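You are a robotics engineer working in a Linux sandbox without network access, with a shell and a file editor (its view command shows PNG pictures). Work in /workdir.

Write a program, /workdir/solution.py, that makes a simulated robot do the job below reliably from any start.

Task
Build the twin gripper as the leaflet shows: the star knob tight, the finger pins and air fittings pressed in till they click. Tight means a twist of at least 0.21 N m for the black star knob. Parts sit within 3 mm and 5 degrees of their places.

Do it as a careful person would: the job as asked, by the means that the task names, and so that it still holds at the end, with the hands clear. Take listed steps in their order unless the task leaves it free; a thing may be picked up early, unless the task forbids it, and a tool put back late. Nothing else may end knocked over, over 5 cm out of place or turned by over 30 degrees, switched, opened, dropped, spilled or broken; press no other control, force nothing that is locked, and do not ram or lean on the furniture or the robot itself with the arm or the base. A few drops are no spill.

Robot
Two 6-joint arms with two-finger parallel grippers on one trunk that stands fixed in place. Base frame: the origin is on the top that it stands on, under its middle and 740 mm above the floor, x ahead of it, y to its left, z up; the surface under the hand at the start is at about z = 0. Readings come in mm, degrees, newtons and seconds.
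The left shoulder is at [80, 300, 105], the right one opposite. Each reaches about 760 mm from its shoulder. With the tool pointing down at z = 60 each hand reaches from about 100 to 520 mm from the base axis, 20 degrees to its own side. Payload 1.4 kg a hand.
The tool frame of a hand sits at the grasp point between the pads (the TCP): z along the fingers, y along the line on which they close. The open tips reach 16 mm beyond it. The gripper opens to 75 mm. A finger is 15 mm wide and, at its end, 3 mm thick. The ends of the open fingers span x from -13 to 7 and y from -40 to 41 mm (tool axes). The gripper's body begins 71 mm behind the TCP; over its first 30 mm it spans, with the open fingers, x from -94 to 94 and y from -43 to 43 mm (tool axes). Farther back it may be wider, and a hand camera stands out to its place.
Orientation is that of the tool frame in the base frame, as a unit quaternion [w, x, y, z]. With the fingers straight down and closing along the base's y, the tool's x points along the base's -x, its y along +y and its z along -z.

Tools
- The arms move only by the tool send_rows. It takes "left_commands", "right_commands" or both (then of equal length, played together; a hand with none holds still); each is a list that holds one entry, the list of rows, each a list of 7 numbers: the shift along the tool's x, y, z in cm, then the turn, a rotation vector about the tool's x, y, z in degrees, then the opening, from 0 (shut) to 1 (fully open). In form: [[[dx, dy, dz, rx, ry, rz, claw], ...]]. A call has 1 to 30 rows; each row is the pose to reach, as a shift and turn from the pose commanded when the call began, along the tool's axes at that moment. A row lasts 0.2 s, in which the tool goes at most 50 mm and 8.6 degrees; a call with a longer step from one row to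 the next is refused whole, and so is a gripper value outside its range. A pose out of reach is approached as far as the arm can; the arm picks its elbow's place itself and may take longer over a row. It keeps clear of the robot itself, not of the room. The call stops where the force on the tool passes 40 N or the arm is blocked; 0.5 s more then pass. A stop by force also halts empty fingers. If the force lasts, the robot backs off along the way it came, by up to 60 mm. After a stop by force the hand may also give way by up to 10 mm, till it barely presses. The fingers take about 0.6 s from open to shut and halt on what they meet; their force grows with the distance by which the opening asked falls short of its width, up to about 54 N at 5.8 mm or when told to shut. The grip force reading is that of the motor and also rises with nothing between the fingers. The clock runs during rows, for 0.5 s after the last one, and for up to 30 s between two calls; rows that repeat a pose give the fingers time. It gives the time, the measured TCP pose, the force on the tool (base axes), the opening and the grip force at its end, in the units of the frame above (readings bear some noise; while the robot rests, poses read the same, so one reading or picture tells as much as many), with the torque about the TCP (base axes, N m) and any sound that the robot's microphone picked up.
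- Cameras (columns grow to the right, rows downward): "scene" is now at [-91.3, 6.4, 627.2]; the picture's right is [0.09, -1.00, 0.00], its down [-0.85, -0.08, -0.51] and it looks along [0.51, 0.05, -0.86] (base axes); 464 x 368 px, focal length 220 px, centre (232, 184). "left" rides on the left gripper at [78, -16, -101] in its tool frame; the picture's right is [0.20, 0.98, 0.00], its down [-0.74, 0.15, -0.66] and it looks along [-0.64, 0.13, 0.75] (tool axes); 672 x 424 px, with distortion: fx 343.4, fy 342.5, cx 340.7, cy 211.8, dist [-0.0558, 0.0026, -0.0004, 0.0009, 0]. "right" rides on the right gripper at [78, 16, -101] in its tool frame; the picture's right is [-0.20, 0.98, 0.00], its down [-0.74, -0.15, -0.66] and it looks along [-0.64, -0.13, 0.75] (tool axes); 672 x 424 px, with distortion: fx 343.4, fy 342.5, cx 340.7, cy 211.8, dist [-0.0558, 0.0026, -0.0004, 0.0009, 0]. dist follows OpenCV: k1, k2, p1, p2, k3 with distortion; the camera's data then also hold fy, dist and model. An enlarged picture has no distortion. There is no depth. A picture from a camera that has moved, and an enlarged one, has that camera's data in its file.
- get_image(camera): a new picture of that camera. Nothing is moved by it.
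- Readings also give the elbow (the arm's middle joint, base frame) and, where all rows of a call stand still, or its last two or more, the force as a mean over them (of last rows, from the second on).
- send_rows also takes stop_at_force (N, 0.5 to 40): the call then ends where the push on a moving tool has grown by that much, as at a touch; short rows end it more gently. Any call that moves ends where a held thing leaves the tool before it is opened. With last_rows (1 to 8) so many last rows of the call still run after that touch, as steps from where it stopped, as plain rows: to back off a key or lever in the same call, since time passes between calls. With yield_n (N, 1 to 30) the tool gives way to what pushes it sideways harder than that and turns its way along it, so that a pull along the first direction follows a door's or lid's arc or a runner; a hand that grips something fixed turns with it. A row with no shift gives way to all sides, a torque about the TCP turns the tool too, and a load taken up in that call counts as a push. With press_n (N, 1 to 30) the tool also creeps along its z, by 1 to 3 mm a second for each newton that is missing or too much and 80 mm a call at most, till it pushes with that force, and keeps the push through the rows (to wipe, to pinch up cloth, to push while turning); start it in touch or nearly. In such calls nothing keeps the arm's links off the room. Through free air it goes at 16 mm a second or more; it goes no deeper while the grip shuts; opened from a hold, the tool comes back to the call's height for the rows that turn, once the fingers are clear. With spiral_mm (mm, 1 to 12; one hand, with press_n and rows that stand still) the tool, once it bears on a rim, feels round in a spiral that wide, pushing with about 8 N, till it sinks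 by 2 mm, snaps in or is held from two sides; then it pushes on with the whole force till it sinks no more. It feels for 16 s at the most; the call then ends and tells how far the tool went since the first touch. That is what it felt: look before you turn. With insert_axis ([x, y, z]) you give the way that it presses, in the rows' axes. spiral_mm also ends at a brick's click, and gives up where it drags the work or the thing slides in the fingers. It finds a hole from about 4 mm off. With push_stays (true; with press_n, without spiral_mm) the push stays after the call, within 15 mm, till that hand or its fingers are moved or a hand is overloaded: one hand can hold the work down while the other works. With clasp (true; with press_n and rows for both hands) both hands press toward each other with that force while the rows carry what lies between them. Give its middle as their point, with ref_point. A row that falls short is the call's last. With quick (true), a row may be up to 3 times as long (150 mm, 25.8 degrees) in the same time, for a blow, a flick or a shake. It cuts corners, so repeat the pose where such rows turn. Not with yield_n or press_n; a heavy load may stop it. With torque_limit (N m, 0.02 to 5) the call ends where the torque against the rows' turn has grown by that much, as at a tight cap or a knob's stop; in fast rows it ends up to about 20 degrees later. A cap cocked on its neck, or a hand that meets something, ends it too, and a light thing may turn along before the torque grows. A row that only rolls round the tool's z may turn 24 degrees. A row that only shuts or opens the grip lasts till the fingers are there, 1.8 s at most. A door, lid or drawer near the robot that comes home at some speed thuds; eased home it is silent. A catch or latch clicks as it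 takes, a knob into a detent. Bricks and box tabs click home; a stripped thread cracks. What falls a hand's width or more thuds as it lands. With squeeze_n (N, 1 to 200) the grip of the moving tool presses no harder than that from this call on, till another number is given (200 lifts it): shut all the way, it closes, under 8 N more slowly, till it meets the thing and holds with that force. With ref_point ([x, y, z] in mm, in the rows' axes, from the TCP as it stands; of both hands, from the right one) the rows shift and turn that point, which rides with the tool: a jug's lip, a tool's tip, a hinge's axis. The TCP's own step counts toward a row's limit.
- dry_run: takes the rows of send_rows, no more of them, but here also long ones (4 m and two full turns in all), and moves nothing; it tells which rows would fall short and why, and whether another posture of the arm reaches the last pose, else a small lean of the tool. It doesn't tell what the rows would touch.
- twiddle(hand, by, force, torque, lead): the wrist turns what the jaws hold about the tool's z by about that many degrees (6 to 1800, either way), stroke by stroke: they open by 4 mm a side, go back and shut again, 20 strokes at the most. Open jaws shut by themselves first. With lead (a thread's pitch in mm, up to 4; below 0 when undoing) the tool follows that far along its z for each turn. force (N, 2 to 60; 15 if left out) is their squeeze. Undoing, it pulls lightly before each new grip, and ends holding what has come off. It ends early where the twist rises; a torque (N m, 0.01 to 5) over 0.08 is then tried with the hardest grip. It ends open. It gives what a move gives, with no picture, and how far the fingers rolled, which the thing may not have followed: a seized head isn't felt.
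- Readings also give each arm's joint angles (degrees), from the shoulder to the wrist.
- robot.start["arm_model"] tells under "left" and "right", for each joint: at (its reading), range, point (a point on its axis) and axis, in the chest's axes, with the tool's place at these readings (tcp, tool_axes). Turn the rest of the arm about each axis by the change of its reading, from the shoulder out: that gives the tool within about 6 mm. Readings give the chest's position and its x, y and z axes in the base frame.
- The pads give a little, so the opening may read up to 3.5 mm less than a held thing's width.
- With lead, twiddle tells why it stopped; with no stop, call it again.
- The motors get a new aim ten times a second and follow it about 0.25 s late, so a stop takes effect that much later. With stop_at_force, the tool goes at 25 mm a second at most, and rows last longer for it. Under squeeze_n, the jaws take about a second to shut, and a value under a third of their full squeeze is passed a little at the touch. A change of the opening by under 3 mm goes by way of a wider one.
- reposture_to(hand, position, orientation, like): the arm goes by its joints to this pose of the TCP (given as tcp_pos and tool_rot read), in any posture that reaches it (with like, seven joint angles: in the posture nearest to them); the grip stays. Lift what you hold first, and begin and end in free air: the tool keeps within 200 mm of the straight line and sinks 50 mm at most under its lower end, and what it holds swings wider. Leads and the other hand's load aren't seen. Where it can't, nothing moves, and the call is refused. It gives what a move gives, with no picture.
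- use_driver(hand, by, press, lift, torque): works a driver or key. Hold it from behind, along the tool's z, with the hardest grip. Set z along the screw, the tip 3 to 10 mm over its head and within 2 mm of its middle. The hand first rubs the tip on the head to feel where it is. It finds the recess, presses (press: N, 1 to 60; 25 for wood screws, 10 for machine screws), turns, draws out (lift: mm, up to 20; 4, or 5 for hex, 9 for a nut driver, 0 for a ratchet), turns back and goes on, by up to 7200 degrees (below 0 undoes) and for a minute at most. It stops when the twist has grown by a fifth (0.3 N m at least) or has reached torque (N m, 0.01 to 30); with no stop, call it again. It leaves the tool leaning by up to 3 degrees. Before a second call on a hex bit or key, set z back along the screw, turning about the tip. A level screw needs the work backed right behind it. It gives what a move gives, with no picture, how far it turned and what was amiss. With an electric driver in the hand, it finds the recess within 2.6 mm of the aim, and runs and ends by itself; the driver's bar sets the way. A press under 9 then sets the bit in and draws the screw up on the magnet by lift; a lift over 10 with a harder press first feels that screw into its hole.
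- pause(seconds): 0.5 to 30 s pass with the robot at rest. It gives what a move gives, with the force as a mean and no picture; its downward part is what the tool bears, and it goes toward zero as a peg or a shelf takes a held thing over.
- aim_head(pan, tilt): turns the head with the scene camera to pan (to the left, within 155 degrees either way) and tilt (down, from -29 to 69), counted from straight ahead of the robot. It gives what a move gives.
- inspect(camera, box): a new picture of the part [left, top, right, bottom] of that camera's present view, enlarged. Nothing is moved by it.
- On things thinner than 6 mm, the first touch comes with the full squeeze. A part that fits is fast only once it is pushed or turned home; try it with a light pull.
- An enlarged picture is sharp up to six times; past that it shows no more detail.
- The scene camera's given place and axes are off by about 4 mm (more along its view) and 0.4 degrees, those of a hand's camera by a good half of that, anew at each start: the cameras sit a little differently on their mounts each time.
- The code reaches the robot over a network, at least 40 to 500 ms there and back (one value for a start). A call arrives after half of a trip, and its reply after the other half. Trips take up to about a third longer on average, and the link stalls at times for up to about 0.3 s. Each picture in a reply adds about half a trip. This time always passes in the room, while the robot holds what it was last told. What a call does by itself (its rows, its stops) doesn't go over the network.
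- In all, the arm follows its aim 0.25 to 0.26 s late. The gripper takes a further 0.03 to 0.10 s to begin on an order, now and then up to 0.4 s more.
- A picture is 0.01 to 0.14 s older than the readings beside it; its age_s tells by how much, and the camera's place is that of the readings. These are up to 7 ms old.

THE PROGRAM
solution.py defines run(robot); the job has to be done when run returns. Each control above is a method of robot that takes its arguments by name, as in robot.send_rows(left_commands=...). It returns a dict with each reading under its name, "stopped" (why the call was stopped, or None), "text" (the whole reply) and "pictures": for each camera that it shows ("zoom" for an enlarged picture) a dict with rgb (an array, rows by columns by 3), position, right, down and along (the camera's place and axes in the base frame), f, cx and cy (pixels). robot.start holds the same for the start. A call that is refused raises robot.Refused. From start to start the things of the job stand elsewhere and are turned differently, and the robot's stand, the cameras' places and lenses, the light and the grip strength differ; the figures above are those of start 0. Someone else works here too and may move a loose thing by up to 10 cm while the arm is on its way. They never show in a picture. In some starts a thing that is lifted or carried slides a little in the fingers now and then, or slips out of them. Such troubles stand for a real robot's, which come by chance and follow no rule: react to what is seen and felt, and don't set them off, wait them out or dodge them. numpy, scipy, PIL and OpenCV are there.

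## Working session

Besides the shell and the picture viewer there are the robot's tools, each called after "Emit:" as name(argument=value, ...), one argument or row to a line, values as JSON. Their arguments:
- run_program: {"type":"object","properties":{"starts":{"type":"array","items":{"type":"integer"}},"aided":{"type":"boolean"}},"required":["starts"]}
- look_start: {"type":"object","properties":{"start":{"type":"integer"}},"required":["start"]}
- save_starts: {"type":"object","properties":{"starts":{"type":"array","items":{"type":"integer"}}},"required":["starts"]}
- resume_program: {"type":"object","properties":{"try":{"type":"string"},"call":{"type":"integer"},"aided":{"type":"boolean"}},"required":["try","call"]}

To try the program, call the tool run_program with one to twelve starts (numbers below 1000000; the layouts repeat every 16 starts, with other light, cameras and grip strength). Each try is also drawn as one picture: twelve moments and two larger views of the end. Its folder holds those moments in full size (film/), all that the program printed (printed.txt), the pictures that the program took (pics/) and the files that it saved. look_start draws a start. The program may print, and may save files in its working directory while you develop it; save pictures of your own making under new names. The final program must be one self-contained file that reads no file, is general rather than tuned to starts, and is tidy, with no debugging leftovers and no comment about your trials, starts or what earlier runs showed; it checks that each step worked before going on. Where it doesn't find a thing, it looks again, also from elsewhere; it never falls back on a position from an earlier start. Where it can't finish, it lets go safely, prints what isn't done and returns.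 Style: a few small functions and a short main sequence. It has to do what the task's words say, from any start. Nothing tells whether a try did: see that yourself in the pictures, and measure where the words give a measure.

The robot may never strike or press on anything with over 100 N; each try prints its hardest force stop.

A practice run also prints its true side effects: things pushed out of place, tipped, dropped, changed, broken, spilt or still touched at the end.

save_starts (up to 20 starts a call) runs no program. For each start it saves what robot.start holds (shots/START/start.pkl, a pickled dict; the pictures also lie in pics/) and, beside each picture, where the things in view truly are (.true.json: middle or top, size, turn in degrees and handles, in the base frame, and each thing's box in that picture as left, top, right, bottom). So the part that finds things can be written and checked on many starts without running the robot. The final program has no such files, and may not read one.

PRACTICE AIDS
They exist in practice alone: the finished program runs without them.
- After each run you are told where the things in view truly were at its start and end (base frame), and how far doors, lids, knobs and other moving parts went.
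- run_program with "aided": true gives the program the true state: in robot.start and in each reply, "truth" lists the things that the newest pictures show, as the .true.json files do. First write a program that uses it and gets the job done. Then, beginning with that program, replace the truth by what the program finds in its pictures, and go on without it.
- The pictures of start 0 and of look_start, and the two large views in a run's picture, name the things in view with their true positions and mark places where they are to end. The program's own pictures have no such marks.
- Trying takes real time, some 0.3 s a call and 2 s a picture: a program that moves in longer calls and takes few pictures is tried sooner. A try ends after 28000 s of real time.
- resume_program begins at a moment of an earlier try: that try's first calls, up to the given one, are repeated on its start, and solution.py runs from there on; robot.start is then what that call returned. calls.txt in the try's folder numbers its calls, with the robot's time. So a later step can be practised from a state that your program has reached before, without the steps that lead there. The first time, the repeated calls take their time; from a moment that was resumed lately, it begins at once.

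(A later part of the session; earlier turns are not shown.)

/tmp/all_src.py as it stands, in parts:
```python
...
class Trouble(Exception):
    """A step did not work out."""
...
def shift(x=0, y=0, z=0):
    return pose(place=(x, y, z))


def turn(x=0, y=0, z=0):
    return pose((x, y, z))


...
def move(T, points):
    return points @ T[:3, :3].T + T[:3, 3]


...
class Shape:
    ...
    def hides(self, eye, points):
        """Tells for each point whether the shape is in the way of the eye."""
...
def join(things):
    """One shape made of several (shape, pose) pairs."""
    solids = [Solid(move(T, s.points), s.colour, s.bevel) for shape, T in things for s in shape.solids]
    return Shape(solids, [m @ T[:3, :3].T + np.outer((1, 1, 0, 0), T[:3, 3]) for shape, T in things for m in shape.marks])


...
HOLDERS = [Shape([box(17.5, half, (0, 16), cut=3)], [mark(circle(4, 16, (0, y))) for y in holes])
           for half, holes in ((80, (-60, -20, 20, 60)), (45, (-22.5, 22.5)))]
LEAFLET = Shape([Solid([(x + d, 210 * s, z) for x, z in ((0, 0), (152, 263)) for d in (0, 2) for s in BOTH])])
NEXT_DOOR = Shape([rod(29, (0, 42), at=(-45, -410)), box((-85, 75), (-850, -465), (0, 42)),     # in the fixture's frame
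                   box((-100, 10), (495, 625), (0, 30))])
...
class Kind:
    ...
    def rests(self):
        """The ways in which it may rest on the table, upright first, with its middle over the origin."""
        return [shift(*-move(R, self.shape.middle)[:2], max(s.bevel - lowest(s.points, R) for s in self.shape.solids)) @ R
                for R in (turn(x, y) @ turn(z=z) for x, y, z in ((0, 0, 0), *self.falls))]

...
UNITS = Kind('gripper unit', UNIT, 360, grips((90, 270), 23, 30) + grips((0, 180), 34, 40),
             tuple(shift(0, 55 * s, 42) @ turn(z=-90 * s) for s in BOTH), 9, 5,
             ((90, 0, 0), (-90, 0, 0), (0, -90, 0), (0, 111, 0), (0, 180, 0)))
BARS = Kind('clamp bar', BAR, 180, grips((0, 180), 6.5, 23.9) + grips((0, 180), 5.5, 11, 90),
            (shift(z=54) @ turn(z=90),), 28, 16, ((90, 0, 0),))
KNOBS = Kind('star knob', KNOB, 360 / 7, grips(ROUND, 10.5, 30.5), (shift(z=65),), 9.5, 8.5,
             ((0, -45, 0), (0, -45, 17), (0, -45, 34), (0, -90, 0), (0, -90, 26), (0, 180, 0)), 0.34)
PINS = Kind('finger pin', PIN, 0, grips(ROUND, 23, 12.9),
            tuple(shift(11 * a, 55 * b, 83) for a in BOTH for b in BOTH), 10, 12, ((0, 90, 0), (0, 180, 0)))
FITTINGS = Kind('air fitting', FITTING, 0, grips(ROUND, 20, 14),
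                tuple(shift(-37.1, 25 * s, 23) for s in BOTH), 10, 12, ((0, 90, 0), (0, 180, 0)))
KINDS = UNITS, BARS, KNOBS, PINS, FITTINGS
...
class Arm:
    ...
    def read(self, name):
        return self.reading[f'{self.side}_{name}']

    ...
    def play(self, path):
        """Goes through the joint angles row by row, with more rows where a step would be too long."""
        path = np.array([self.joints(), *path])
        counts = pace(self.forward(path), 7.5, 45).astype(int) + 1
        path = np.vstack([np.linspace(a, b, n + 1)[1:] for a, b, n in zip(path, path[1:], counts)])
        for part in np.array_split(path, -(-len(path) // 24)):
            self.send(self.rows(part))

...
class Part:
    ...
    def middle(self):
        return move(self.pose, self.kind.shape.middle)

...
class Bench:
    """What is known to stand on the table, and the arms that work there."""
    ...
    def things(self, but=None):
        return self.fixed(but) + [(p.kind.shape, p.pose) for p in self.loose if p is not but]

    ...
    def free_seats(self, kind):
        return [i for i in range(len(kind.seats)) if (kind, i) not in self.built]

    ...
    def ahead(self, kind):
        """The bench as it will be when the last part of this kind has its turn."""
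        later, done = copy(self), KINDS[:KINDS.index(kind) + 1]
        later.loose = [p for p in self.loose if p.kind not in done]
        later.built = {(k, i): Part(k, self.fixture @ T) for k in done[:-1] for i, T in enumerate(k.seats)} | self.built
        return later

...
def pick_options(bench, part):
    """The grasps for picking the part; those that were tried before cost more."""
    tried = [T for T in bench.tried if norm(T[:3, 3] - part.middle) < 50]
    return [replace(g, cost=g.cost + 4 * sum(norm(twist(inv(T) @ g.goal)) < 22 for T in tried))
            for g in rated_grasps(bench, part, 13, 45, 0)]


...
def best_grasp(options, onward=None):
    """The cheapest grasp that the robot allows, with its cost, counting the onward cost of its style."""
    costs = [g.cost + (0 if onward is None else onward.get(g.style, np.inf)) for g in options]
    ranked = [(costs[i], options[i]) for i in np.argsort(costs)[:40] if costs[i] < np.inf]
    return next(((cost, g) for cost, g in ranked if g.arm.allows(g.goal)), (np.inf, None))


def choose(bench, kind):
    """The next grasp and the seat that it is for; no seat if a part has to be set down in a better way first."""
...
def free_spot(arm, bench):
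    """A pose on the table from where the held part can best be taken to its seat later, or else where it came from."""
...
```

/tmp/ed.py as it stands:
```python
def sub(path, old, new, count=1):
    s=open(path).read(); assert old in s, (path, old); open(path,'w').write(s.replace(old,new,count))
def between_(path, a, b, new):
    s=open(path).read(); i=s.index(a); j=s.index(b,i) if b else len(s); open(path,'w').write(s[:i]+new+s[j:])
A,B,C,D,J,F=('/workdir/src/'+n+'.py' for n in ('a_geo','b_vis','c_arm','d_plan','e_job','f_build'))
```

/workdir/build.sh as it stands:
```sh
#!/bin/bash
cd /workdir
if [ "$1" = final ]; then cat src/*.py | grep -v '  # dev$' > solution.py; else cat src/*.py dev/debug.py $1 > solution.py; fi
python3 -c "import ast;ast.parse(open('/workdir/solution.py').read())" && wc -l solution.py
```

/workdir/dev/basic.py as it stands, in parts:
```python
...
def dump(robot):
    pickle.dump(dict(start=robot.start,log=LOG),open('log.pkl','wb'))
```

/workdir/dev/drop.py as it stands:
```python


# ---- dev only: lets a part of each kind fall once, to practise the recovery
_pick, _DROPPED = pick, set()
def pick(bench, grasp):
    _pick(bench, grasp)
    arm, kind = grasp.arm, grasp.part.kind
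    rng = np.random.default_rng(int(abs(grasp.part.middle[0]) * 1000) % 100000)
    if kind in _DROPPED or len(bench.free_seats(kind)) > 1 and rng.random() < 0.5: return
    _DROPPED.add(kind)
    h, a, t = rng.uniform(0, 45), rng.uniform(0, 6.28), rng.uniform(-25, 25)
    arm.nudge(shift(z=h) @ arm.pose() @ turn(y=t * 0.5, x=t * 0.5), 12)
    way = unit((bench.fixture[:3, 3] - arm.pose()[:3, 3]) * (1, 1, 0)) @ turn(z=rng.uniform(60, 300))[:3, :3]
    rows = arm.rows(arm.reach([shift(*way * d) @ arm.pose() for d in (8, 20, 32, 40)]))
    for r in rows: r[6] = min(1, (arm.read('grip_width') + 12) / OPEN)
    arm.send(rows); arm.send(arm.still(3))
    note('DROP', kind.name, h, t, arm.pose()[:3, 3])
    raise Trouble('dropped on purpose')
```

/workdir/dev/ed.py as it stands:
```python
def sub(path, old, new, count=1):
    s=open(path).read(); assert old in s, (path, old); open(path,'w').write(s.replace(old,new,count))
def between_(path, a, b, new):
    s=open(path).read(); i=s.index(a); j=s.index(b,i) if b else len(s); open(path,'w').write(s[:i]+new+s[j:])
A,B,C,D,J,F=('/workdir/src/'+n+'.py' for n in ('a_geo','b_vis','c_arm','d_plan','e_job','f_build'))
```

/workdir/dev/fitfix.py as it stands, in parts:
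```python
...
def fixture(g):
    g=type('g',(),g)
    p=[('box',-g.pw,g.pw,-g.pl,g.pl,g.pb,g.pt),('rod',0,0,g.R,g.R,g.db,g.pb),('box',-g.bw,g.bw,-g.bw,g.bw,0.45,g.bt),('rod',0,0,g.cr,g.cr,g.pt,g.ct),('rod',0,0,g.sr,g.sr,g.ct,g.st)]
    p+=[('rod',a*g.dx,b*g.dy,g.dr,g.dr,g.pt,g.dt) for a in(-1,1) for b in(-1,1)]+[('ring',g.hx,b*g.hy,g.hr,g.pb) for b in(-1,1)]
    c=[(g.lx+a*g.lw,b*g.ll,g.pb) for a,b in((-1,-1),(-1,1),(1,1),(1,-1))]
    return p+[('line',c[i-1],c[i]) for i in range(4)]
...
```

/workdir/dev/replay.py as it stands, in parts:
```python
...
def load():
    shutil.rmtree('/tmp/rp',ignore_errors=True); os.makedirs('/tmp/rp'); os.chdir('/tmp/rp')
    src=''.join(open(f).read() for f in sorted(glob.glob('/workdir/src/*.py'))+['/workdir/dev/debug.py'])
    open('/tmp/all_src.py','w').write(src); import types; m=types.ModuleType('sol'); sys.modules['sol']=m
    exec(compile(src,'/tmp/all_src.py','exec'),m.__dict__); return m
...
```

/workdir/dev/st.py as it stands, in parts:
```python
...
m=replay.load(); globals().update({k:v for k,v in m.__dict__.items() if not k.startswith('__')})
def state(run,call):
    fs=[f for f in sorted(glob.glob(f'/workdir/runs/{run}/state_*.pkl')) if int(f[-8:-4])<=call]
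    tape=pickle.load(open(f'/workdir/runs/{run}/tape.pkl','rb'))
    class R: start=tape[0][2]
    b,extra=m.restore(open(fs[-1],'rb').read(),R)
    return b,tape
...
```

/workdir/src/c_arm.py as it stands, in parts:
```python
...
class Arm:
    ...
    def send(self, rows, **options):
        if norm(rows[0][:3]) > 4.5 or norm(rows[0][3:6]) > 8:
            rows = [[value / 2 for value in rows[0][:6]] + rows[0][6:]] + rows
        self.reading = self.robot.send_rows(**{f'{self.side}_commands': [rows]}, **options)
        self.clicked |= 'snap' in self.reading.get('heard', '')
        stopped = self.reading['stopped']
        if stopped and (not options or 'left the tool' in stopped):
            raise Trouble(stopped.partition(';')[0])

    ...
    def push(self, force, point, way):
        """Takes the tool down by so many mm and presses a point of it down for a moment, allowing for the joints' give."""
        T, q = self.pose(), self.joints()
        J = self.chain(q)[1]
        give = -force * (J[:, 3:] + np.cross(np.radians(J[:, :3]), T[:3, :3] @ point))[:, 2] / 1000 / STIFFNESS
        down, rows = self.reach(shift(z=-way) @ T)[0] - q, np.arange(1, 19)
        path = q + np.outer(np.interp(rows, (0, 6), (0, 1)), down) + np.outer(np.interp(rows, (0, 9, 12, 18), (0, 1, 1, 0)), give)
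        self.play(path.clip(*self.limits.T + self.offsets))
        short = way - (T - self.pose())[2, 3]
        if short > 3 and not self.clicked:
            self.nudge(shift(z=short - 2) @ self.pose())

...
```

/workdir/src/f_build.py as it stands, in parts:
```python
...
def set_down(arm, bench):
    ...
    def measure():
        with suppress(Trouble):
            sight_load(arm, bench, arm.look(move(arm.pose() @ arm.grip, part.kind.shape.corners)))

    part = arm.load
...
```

```bash
cd /workdir; python3 - <<'E'
exec(open('dev/ed.py').read())
sub(C,"""        self.clicked |= 'snap' in self.reading.get('heard', '')
        stopped = self.reading['stopped']
""","""        stopped, heard = self.reading['stopped'], self.reading.get('heard', '')
        self.clicked = (self.clicked or 'snap' in heard) and 'pop' not in heard
""")
sub(C,"""        self.play(path.clip(*self.limits.T + self.offsets))
""","""        with suppress(Trouble):
            self.play(path.clip(*self.limits.T + self.offsets))
""")
E
cat dev/t8.py; echo ------; cat dev/t12.py; python3 - <<'E'
import pickle,glob,collections
c=collections.Counter()
for f in glob.glob('/workdir/runs/03[345]*/notes.txt'):
    for l in open(f):
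        if 'heard' in l: c[l.split("heard: ")[1].split("'")[0]]+=1
print(c)
E
```

```text
exec(open('/workdir/dev/lib.py').read())
import sys
def note(*a): pass
FX=pickle.load(open('/workdir/dev/fix16.pkl','rb'))
def bench_of(s):
    st,P=survey_log(s); F=FX[s]
    class R:
        start=st
        def dry_run(**k): return {'text':'every row'}
    b=Bench(R); b.fixture=shift(F[0,3],F[1,3])
    V=lambda p,bl=():View(p,shift(z=-F[2,3])@camera_pose(p),bl)
    q,LF=scan(V(P['all']),LEAFLET,[shift(x,y)@turn(z=a) for x in(370,430,490) for y in range(-200,300,50) for a in(-6,0,6)],12)
    b.furniture+=[(NEXT_DOOR,b.fixture),(LEAFLET,LF),(HOLDERS[0],b.fixture@shift(40,-205)),(HOLDERS[1],b.fixture@shift(-55,-185))]
    t=time.time()
    b.update([V(P[f't{i}'],b.things()) for i in range(6)]); b.t=time.time()-t
    return b
if __name__=='__main__':
  for s in map(int,sys.argv[1:]):
    b=bench_of(s); o=[]; t=time.time()
    o.append('FALLEN '+str([p.kind.name for p in b.loose if tilt(p.pose)>20]) if any(tilt(p.pose)>20 for p in b.loose) else '')
    for p in [p for p in b.loose if norm(p.middle-b.fixture[:3,3])<220]:
        l=min([g.cost for g in pick_options(b.ahead(p.kind),p)],default=np.inf)
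        if l>6: o.append('ahead %s(%.0f,%.0f) now %.1f later %.1f'%(p.kind.name[-3:],*(p.middle-b.fixture[:3,3])[:2],min([g.cost for g in pick_options(b,p)],default=np.inf),l))
    for k in KINDS:
        while b.free_seats(k):
            try: g,i=choose(b,k)
            except Trouble as e:
                o.append(str(e)); i=b.free_seats(k)[0]; b.built[k,i]=Part(k,b.fixture@k.seats[i]); continue
            p=g.part; b.loose.remove(p)
            if i is None:
                o.append(f"RELAY {p.kind.name[-3:]} {g.style[0][0]}{g.style[1]}({p.middle[0]:.0f},{p.middle[1]:.0f}) {g.cost:.1f}"); i=b.free_seats(k)[0]
            else: o.append(f"{k.name[-3:]} {g.style[0][0]}{g.style[1]}:{g.cost:.1f}+{onward_costs(b,k,i)[g.style]:.1f}")
            b.built[k,i]=Part(k,b.fixture@k.seats[i])
    print(s,' | '.join(o),round(b.t),round(time.time()-t),flush=True)
------
# offline: random fallen parts, counts the relays. usage: t12.py SEED layouts...
import sys; _a=sys.argv[1:]; sys.argv=sys.argv[:1]
__name__='x'
exec(open('/workdir/dev/t8.py').read())
rng=np.random.default_rng(int(_a[0]))
for s in map(int,_a[1:]):
    b0=bench_of(s)
    for k in (UNITS,KNOBS,PINS,FITTINGS):
        b=b0.ahead(k); b.built=dict(b.built); b.tried=[]; t=time.time()
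        for i in range(len(k.seats)-1): b.built[k,i]=Part(k,b.fixture@k.seats[i])
        room=b.room()
        while True:
            p=np.array([rng.uniform(80,430),rng.uniform(-200,330),0])
            if room.query(p)[0]>k.shape.corners[:,0].max()+12 and norm(p-b.fixture[:3,3])<260: break
        r=rng.integers(1,len(k.rests))
        part=Part(k,shift(*p)@turn(z=rng.uniform(0,360))@k.rests[r]); b.loose=b.loose+[part]
        o=[f'{s} {k.name[-4:]} fall{k.falls[r-1]} at {p[:2].round()}']
        for n in range(8):
            try:
                g,i=choose(b,k)
                if i is not None: o.append(f'SEAT {g.style[0][0]}{g.style[1]} {g.cost:.1f}'); break
                arm=g.arm; b.tried.append(g.goal); b.loose.remove(g.part); arm.load=g.part; arm.grip=inv(g.goal)@g.part.pose
                arm.reading=dict(arm.reading); arm.reading[arm.side+'_grip_width']=g.width
                T=free_spot(arm,b); g.part.pose=T; arm.load=None; b.loose.append(g.part)
                o.append(f'{"" if g.part is part else "OTHER "}{g.style[0][0]}{g.style[1]}/{g.width:.0f}:{g.cost:.1f}->({T[0,3]:.0f},{T[1,3]:.0f})t{tilt(T):.0f}')
            except Trouble as e:
                o.append('TROUBLE '+str(e)); 
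                for a in b.arms: a.load=None
                break
        print(' | '.join(o),round(time.time()-t),flush=True)
Counter({'snap': 170, 'thud': 13, 'pop': 1})
```

```bash
cd /workdir; cat > /tmp/a.py <<'E'
exec(open('/workdir/dev/st.py').read())
import re
lay={}
for run in sorted(os.listdir('/workdir/runs')):
    if run[:3] in('033','035'):
        s=int(run.split('start')[1]); 
        l=[x for x in open(f'/workdir/runs/{run}/notes.txt') if ' loose ' in x][0]
        parts=[(k,int(x),int(y)) for k,x,y in re.findall(r'(\w+) (-?\d+),(-?\d+),',l)]
        b,t=state(run,500)
        if len(parts)==10 or s%16 not in lay: lay[s%16]=(b.fixture[:2,3].round(),parts,[T for sh,T in b.furniture if sh is LEAFLET],run)
pickle.dump(lay,open('/workdir/dev/layouts.pkl','wb'))
for s,(F,parts,LF,run) in sorted(lay.items()): print(s,F,' '.join('%s(%d,%d)'%(k[:2],x,y-F[1]) for k,x,y in parts),'L',[(int(T[0,3]),int(T[1,3]-F[1])) for T in LF][-1:])
E
python3 /tmp/a.py
```

```text
0 [288.  68.] un(194,128) un(273,265) ba(397,-123) kn(418,-17) pi(253,78) pi(192,15) pi(161,-294) pi(283,-85) ti(213,68) ti(176,-46) L [(457, -121)]
1 [231. 170.] un(325,42) un(263,175) ba(333,361) kn(234,119) pi(209,-82) pi(241,-218) pi(345,-194) pi(319,-58) ti(321,-157) ti(221,-126) L [(408, -59)]
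2 [279.  64.] un(161,282) un(395,-1) ba(255,167) kn(210,88) pi(137,-159) pi(257,-312) pi(284,-388) pi(190,34) ti(390,-126) ti(381,-211) L [(464, -99)]
3 [275.  23.] un(257,203) un(417,-49) ba(400,181) kn(158,29) pi(186,-295) pi(210,66) pi(255,-86) pi(331,-50) ti(254,-280) ti(143,87) L [(475, 65)]
4 [283. -23.] un(306,105) un(278,180) ba(407,-75) kn(102,63) pi(107,-118) pi(154,7) pi(356,-153) pi(436,79) ti(188,62) ti(71,-60) L [(482, -78)]
5 [284.  82.] un(230,285) un(250,113) ba(368,125) kn(65,71) pi(151,-190) pi(453,-228) pi(172,-5) pi(384,-179) ti(439,30) ti(424,-57) L [(476, 69)]
6 [288.  70.] un(401,-61) un(163,-76) ba(322,148) kn(428,171) pi(257,-328) pi(224,-75) pi(411,21) pi(289,-101) ti(168,-14) ti(125,-200) L [(480, -31)]
7 [ 279. -130.] un(374,332) un(156,21) ba(101,243) kn(43,48) pi(380,163) pi(382,13) pi(396,-24) pi(168,82) ti(265,-113) ti(139,-101) L [(429, 35)]
8 [231.  22.] un(190,140) un(300,236) ba(197,-115) kn(118,-10) pi(106,84) pi(248,98) pi(359,-183) pi(223,-205) ti(279,-86) ti(359,-93) L [(397, 52)]
9 [278.  19.] un(419,53) un(456,303) ba(263,167) kn(265,370) pi(79,22) pi(230,-96) pi(235,94) pi(350,99) ti(392,-40) ti(287,-95) L [(485, 16)]
10 [287. 116.] un(103,-29) un(328,350) ba(366,186) kn(463,60) pi(178,-80) pi(471,-286) pi(267,-109) pi(387,81) ti(251,157) ti(383,45) L [(501, -61)]
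11 [279. 175.] un(125,-37) un(336,147) ba(175,79) kn(270,192) pi(265,-193) pi(403,-205) pi(386,-336) pi(444,-200) ti(199,-84) ti(308,88) L [(464, 55)]
12 [279. 118.] un(249,244) un(371,89) ba(122,50) pi(131,-303) pi(346,-146) pi(421,-193) pi(413,-317) ti(273,110) ti(372,-260) L [(473, 11)]
13 [282. -28.] un(311,173) un(231,133) ba(202,-86) kn(62,138) pi(134,32) pi(344,64) pi(389,-28) pi(449,-63) ti(361,-100) ti(243,-239) L [(491, 60)]
14 [ 278. -130.] un(107,276) un(308,227) ba(373,321) kn(120,96) pi(211,-2) pi(155,-201) pi(369,78) pi(439,-207) ti(281,120) ti(399,-124) L [(491, 33)]
15 [284.  21.] un(133,31) un(266,136) ba(410,168) kn(166,185) pi(304,-311) pi(312,-368) pi(447,-98) pi(392,-201) ti(149,-198) ti(397,-16) L [(472, -100)]
```

```bash
cd /workdir; cat > dev/t13.py <<'E'
# offline: plans whole jobs on random layouts. usage: t13.py FROM TO
exec(open('/workdir/dev/st.py').read())
import time
m.note=lambda *a:None
ST=pickle.load(open('/workdir/shots/0/start.pkl','rb'))
class R:
    start=ST
    def dry_run(**k): return {'text':'every row'}
RANGE={UNITS:(-80,350),BARS:(-125,360),KNOBS:(-20,370),PINS:(-390,165),FITTINGS:(-280,160)}
def layout(seed):
    rng=np.random.default_rng(seed); b=Bench(R); b.fixture=shift(rng.choice([230,280,280,280]),rng.choice(np.arange(-130,171,50)))
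    b.furniture+=[(NEXT_DOOR,b.fixture),(HOLDERS[0],b.fixture@shift(40,-205)),(HOLDERS[1],b.fixture@shift(-55,-185)),
        (LEAFLET,b.fixture@shift(rng.uniform(165,215),rng.uniform(-120,70))@turn(z=rng.uniform(-6,6))),(LEAFLET,b.fixture@shift(193,-700)),(LEAFLET,b.fixture@shift(93,720))]
    for k in KINDS:
        for _ in k.seats:
            flat=cKDTree(np.vstack([(lambda p:p[p[:,2]<60,:2])(move(T,s.skin)) for s,T in b.things()]))
            while True:
                T=shift(rng.uniform(45,465),b.fixture[1,3]+rng.uniform(*RANGE[k]))@turn(z=rng.uniform(0,360))@k.rests[0]
                d=[norm(a.base-T[:3,3]) for a in b.arms]
                if 105<min(d)<470 and norm(T[:2,3])>95 and flat.query(move(T,k.shape.corners)[:,:2])[0].min()>17 and flat.query(T[:2,3])[0]>25 and not any(s.hides(move(inv(U),T[:3,3]+(0,0,500)),move(inv(U),T[None,:3,3]+(0,0,1)))[0] for s,U in b.things()): break
            b.loose.append(Part(k,T))
    return b
def relay(b,g,o):
    arm=g.arm; p=g.part; old=p.middle; b.tried.append(g.goal); b.loose.remove(p); arm.load=p; arm.grip=inv(g.goal)@p.pose
    arm.reading=dict(arm.reading); arm.reading[arm.side+'_grip_width']=g.width
    p.pose=free_spot(arm,b); arm.load=None; b.loose.append(p)
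    o.append('%s %s%d(%d,%d)>(%d,%d)'%(p.kind.name[-3:],g.style[0][0],g.style[1],*old[:2],*p.middle[:2]))
def job(seed):
    b=layout(seed); o=[]; t=time.time()
    for p in [p for p in b.loose if norm(p.middle-b.fixture[:3,3])<220]:
        g=not pick_options(b.ahead(p.kind),p) and best_grasp(pick_options(b,p))[1]
        if g: o.append('A'); relay(b,g,o)
    for k in KINDS:
        n=0
        while b.free_seats(k):
            ps=[p for p in b.loose if p.kind is k]
            try:
                n+=1
                if n>9: raise Trouble('LOOP')
                g,i=choose(b,k)
            except Trouble as e:
                o.append('FAIL %s %s'%(e,[p.middle[:2].round().tolist() for p in ps])); b.loose=[p for p in b.loose if p.kind is not k]
                for i in b.free_seats(k): b.built[k,i]=Part(k,b.fixture@k.seats[i])
                break
            if i is None: relay(b,g,o); continue
            if g.cost>12: o.append('dear %s(%d,%d) %.0f'%(k.name[-3:],*g.part.middle[:2],g.cost))
            b.loose.remove(g.part); b.built[k,i]=Part(k,b.fixture@k.seats[i])
    print(seed,b.fixture[:2,3],' | '.join(o),round(time.time()-t),flush=True)
if __name__=='__main__' and len(sys.argv)>2:
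    for seed in range(int(sys.argv[1]),int(sys.argv[2])): job(seed)
E
export OMP_NUM_THREADS=1 OPENBLAS_NUM_THREADS=1; timeout 400 python3 dev/t13.py 0 1
```

```text
0 [280.  70.]  36
```

```bash
cd /workdir; export OMP_NUM_THREADS=1 OPENBLAS_NUM_THREADS=1; sed -i "s#shutil.rmtree('/tmp/rp',ignore_errors=True); os.makedirs('/tmp/rp')#os.makedirs('/tmp/rp',exist_ok=True)#" dev/replay.py; nohup nice python3 dev/t13.py 1 70 > /tmp/t13.log 2>&1 &
cd /workdir; ./build.sh dev/drop.py
```

```text
1603 solution.py
```

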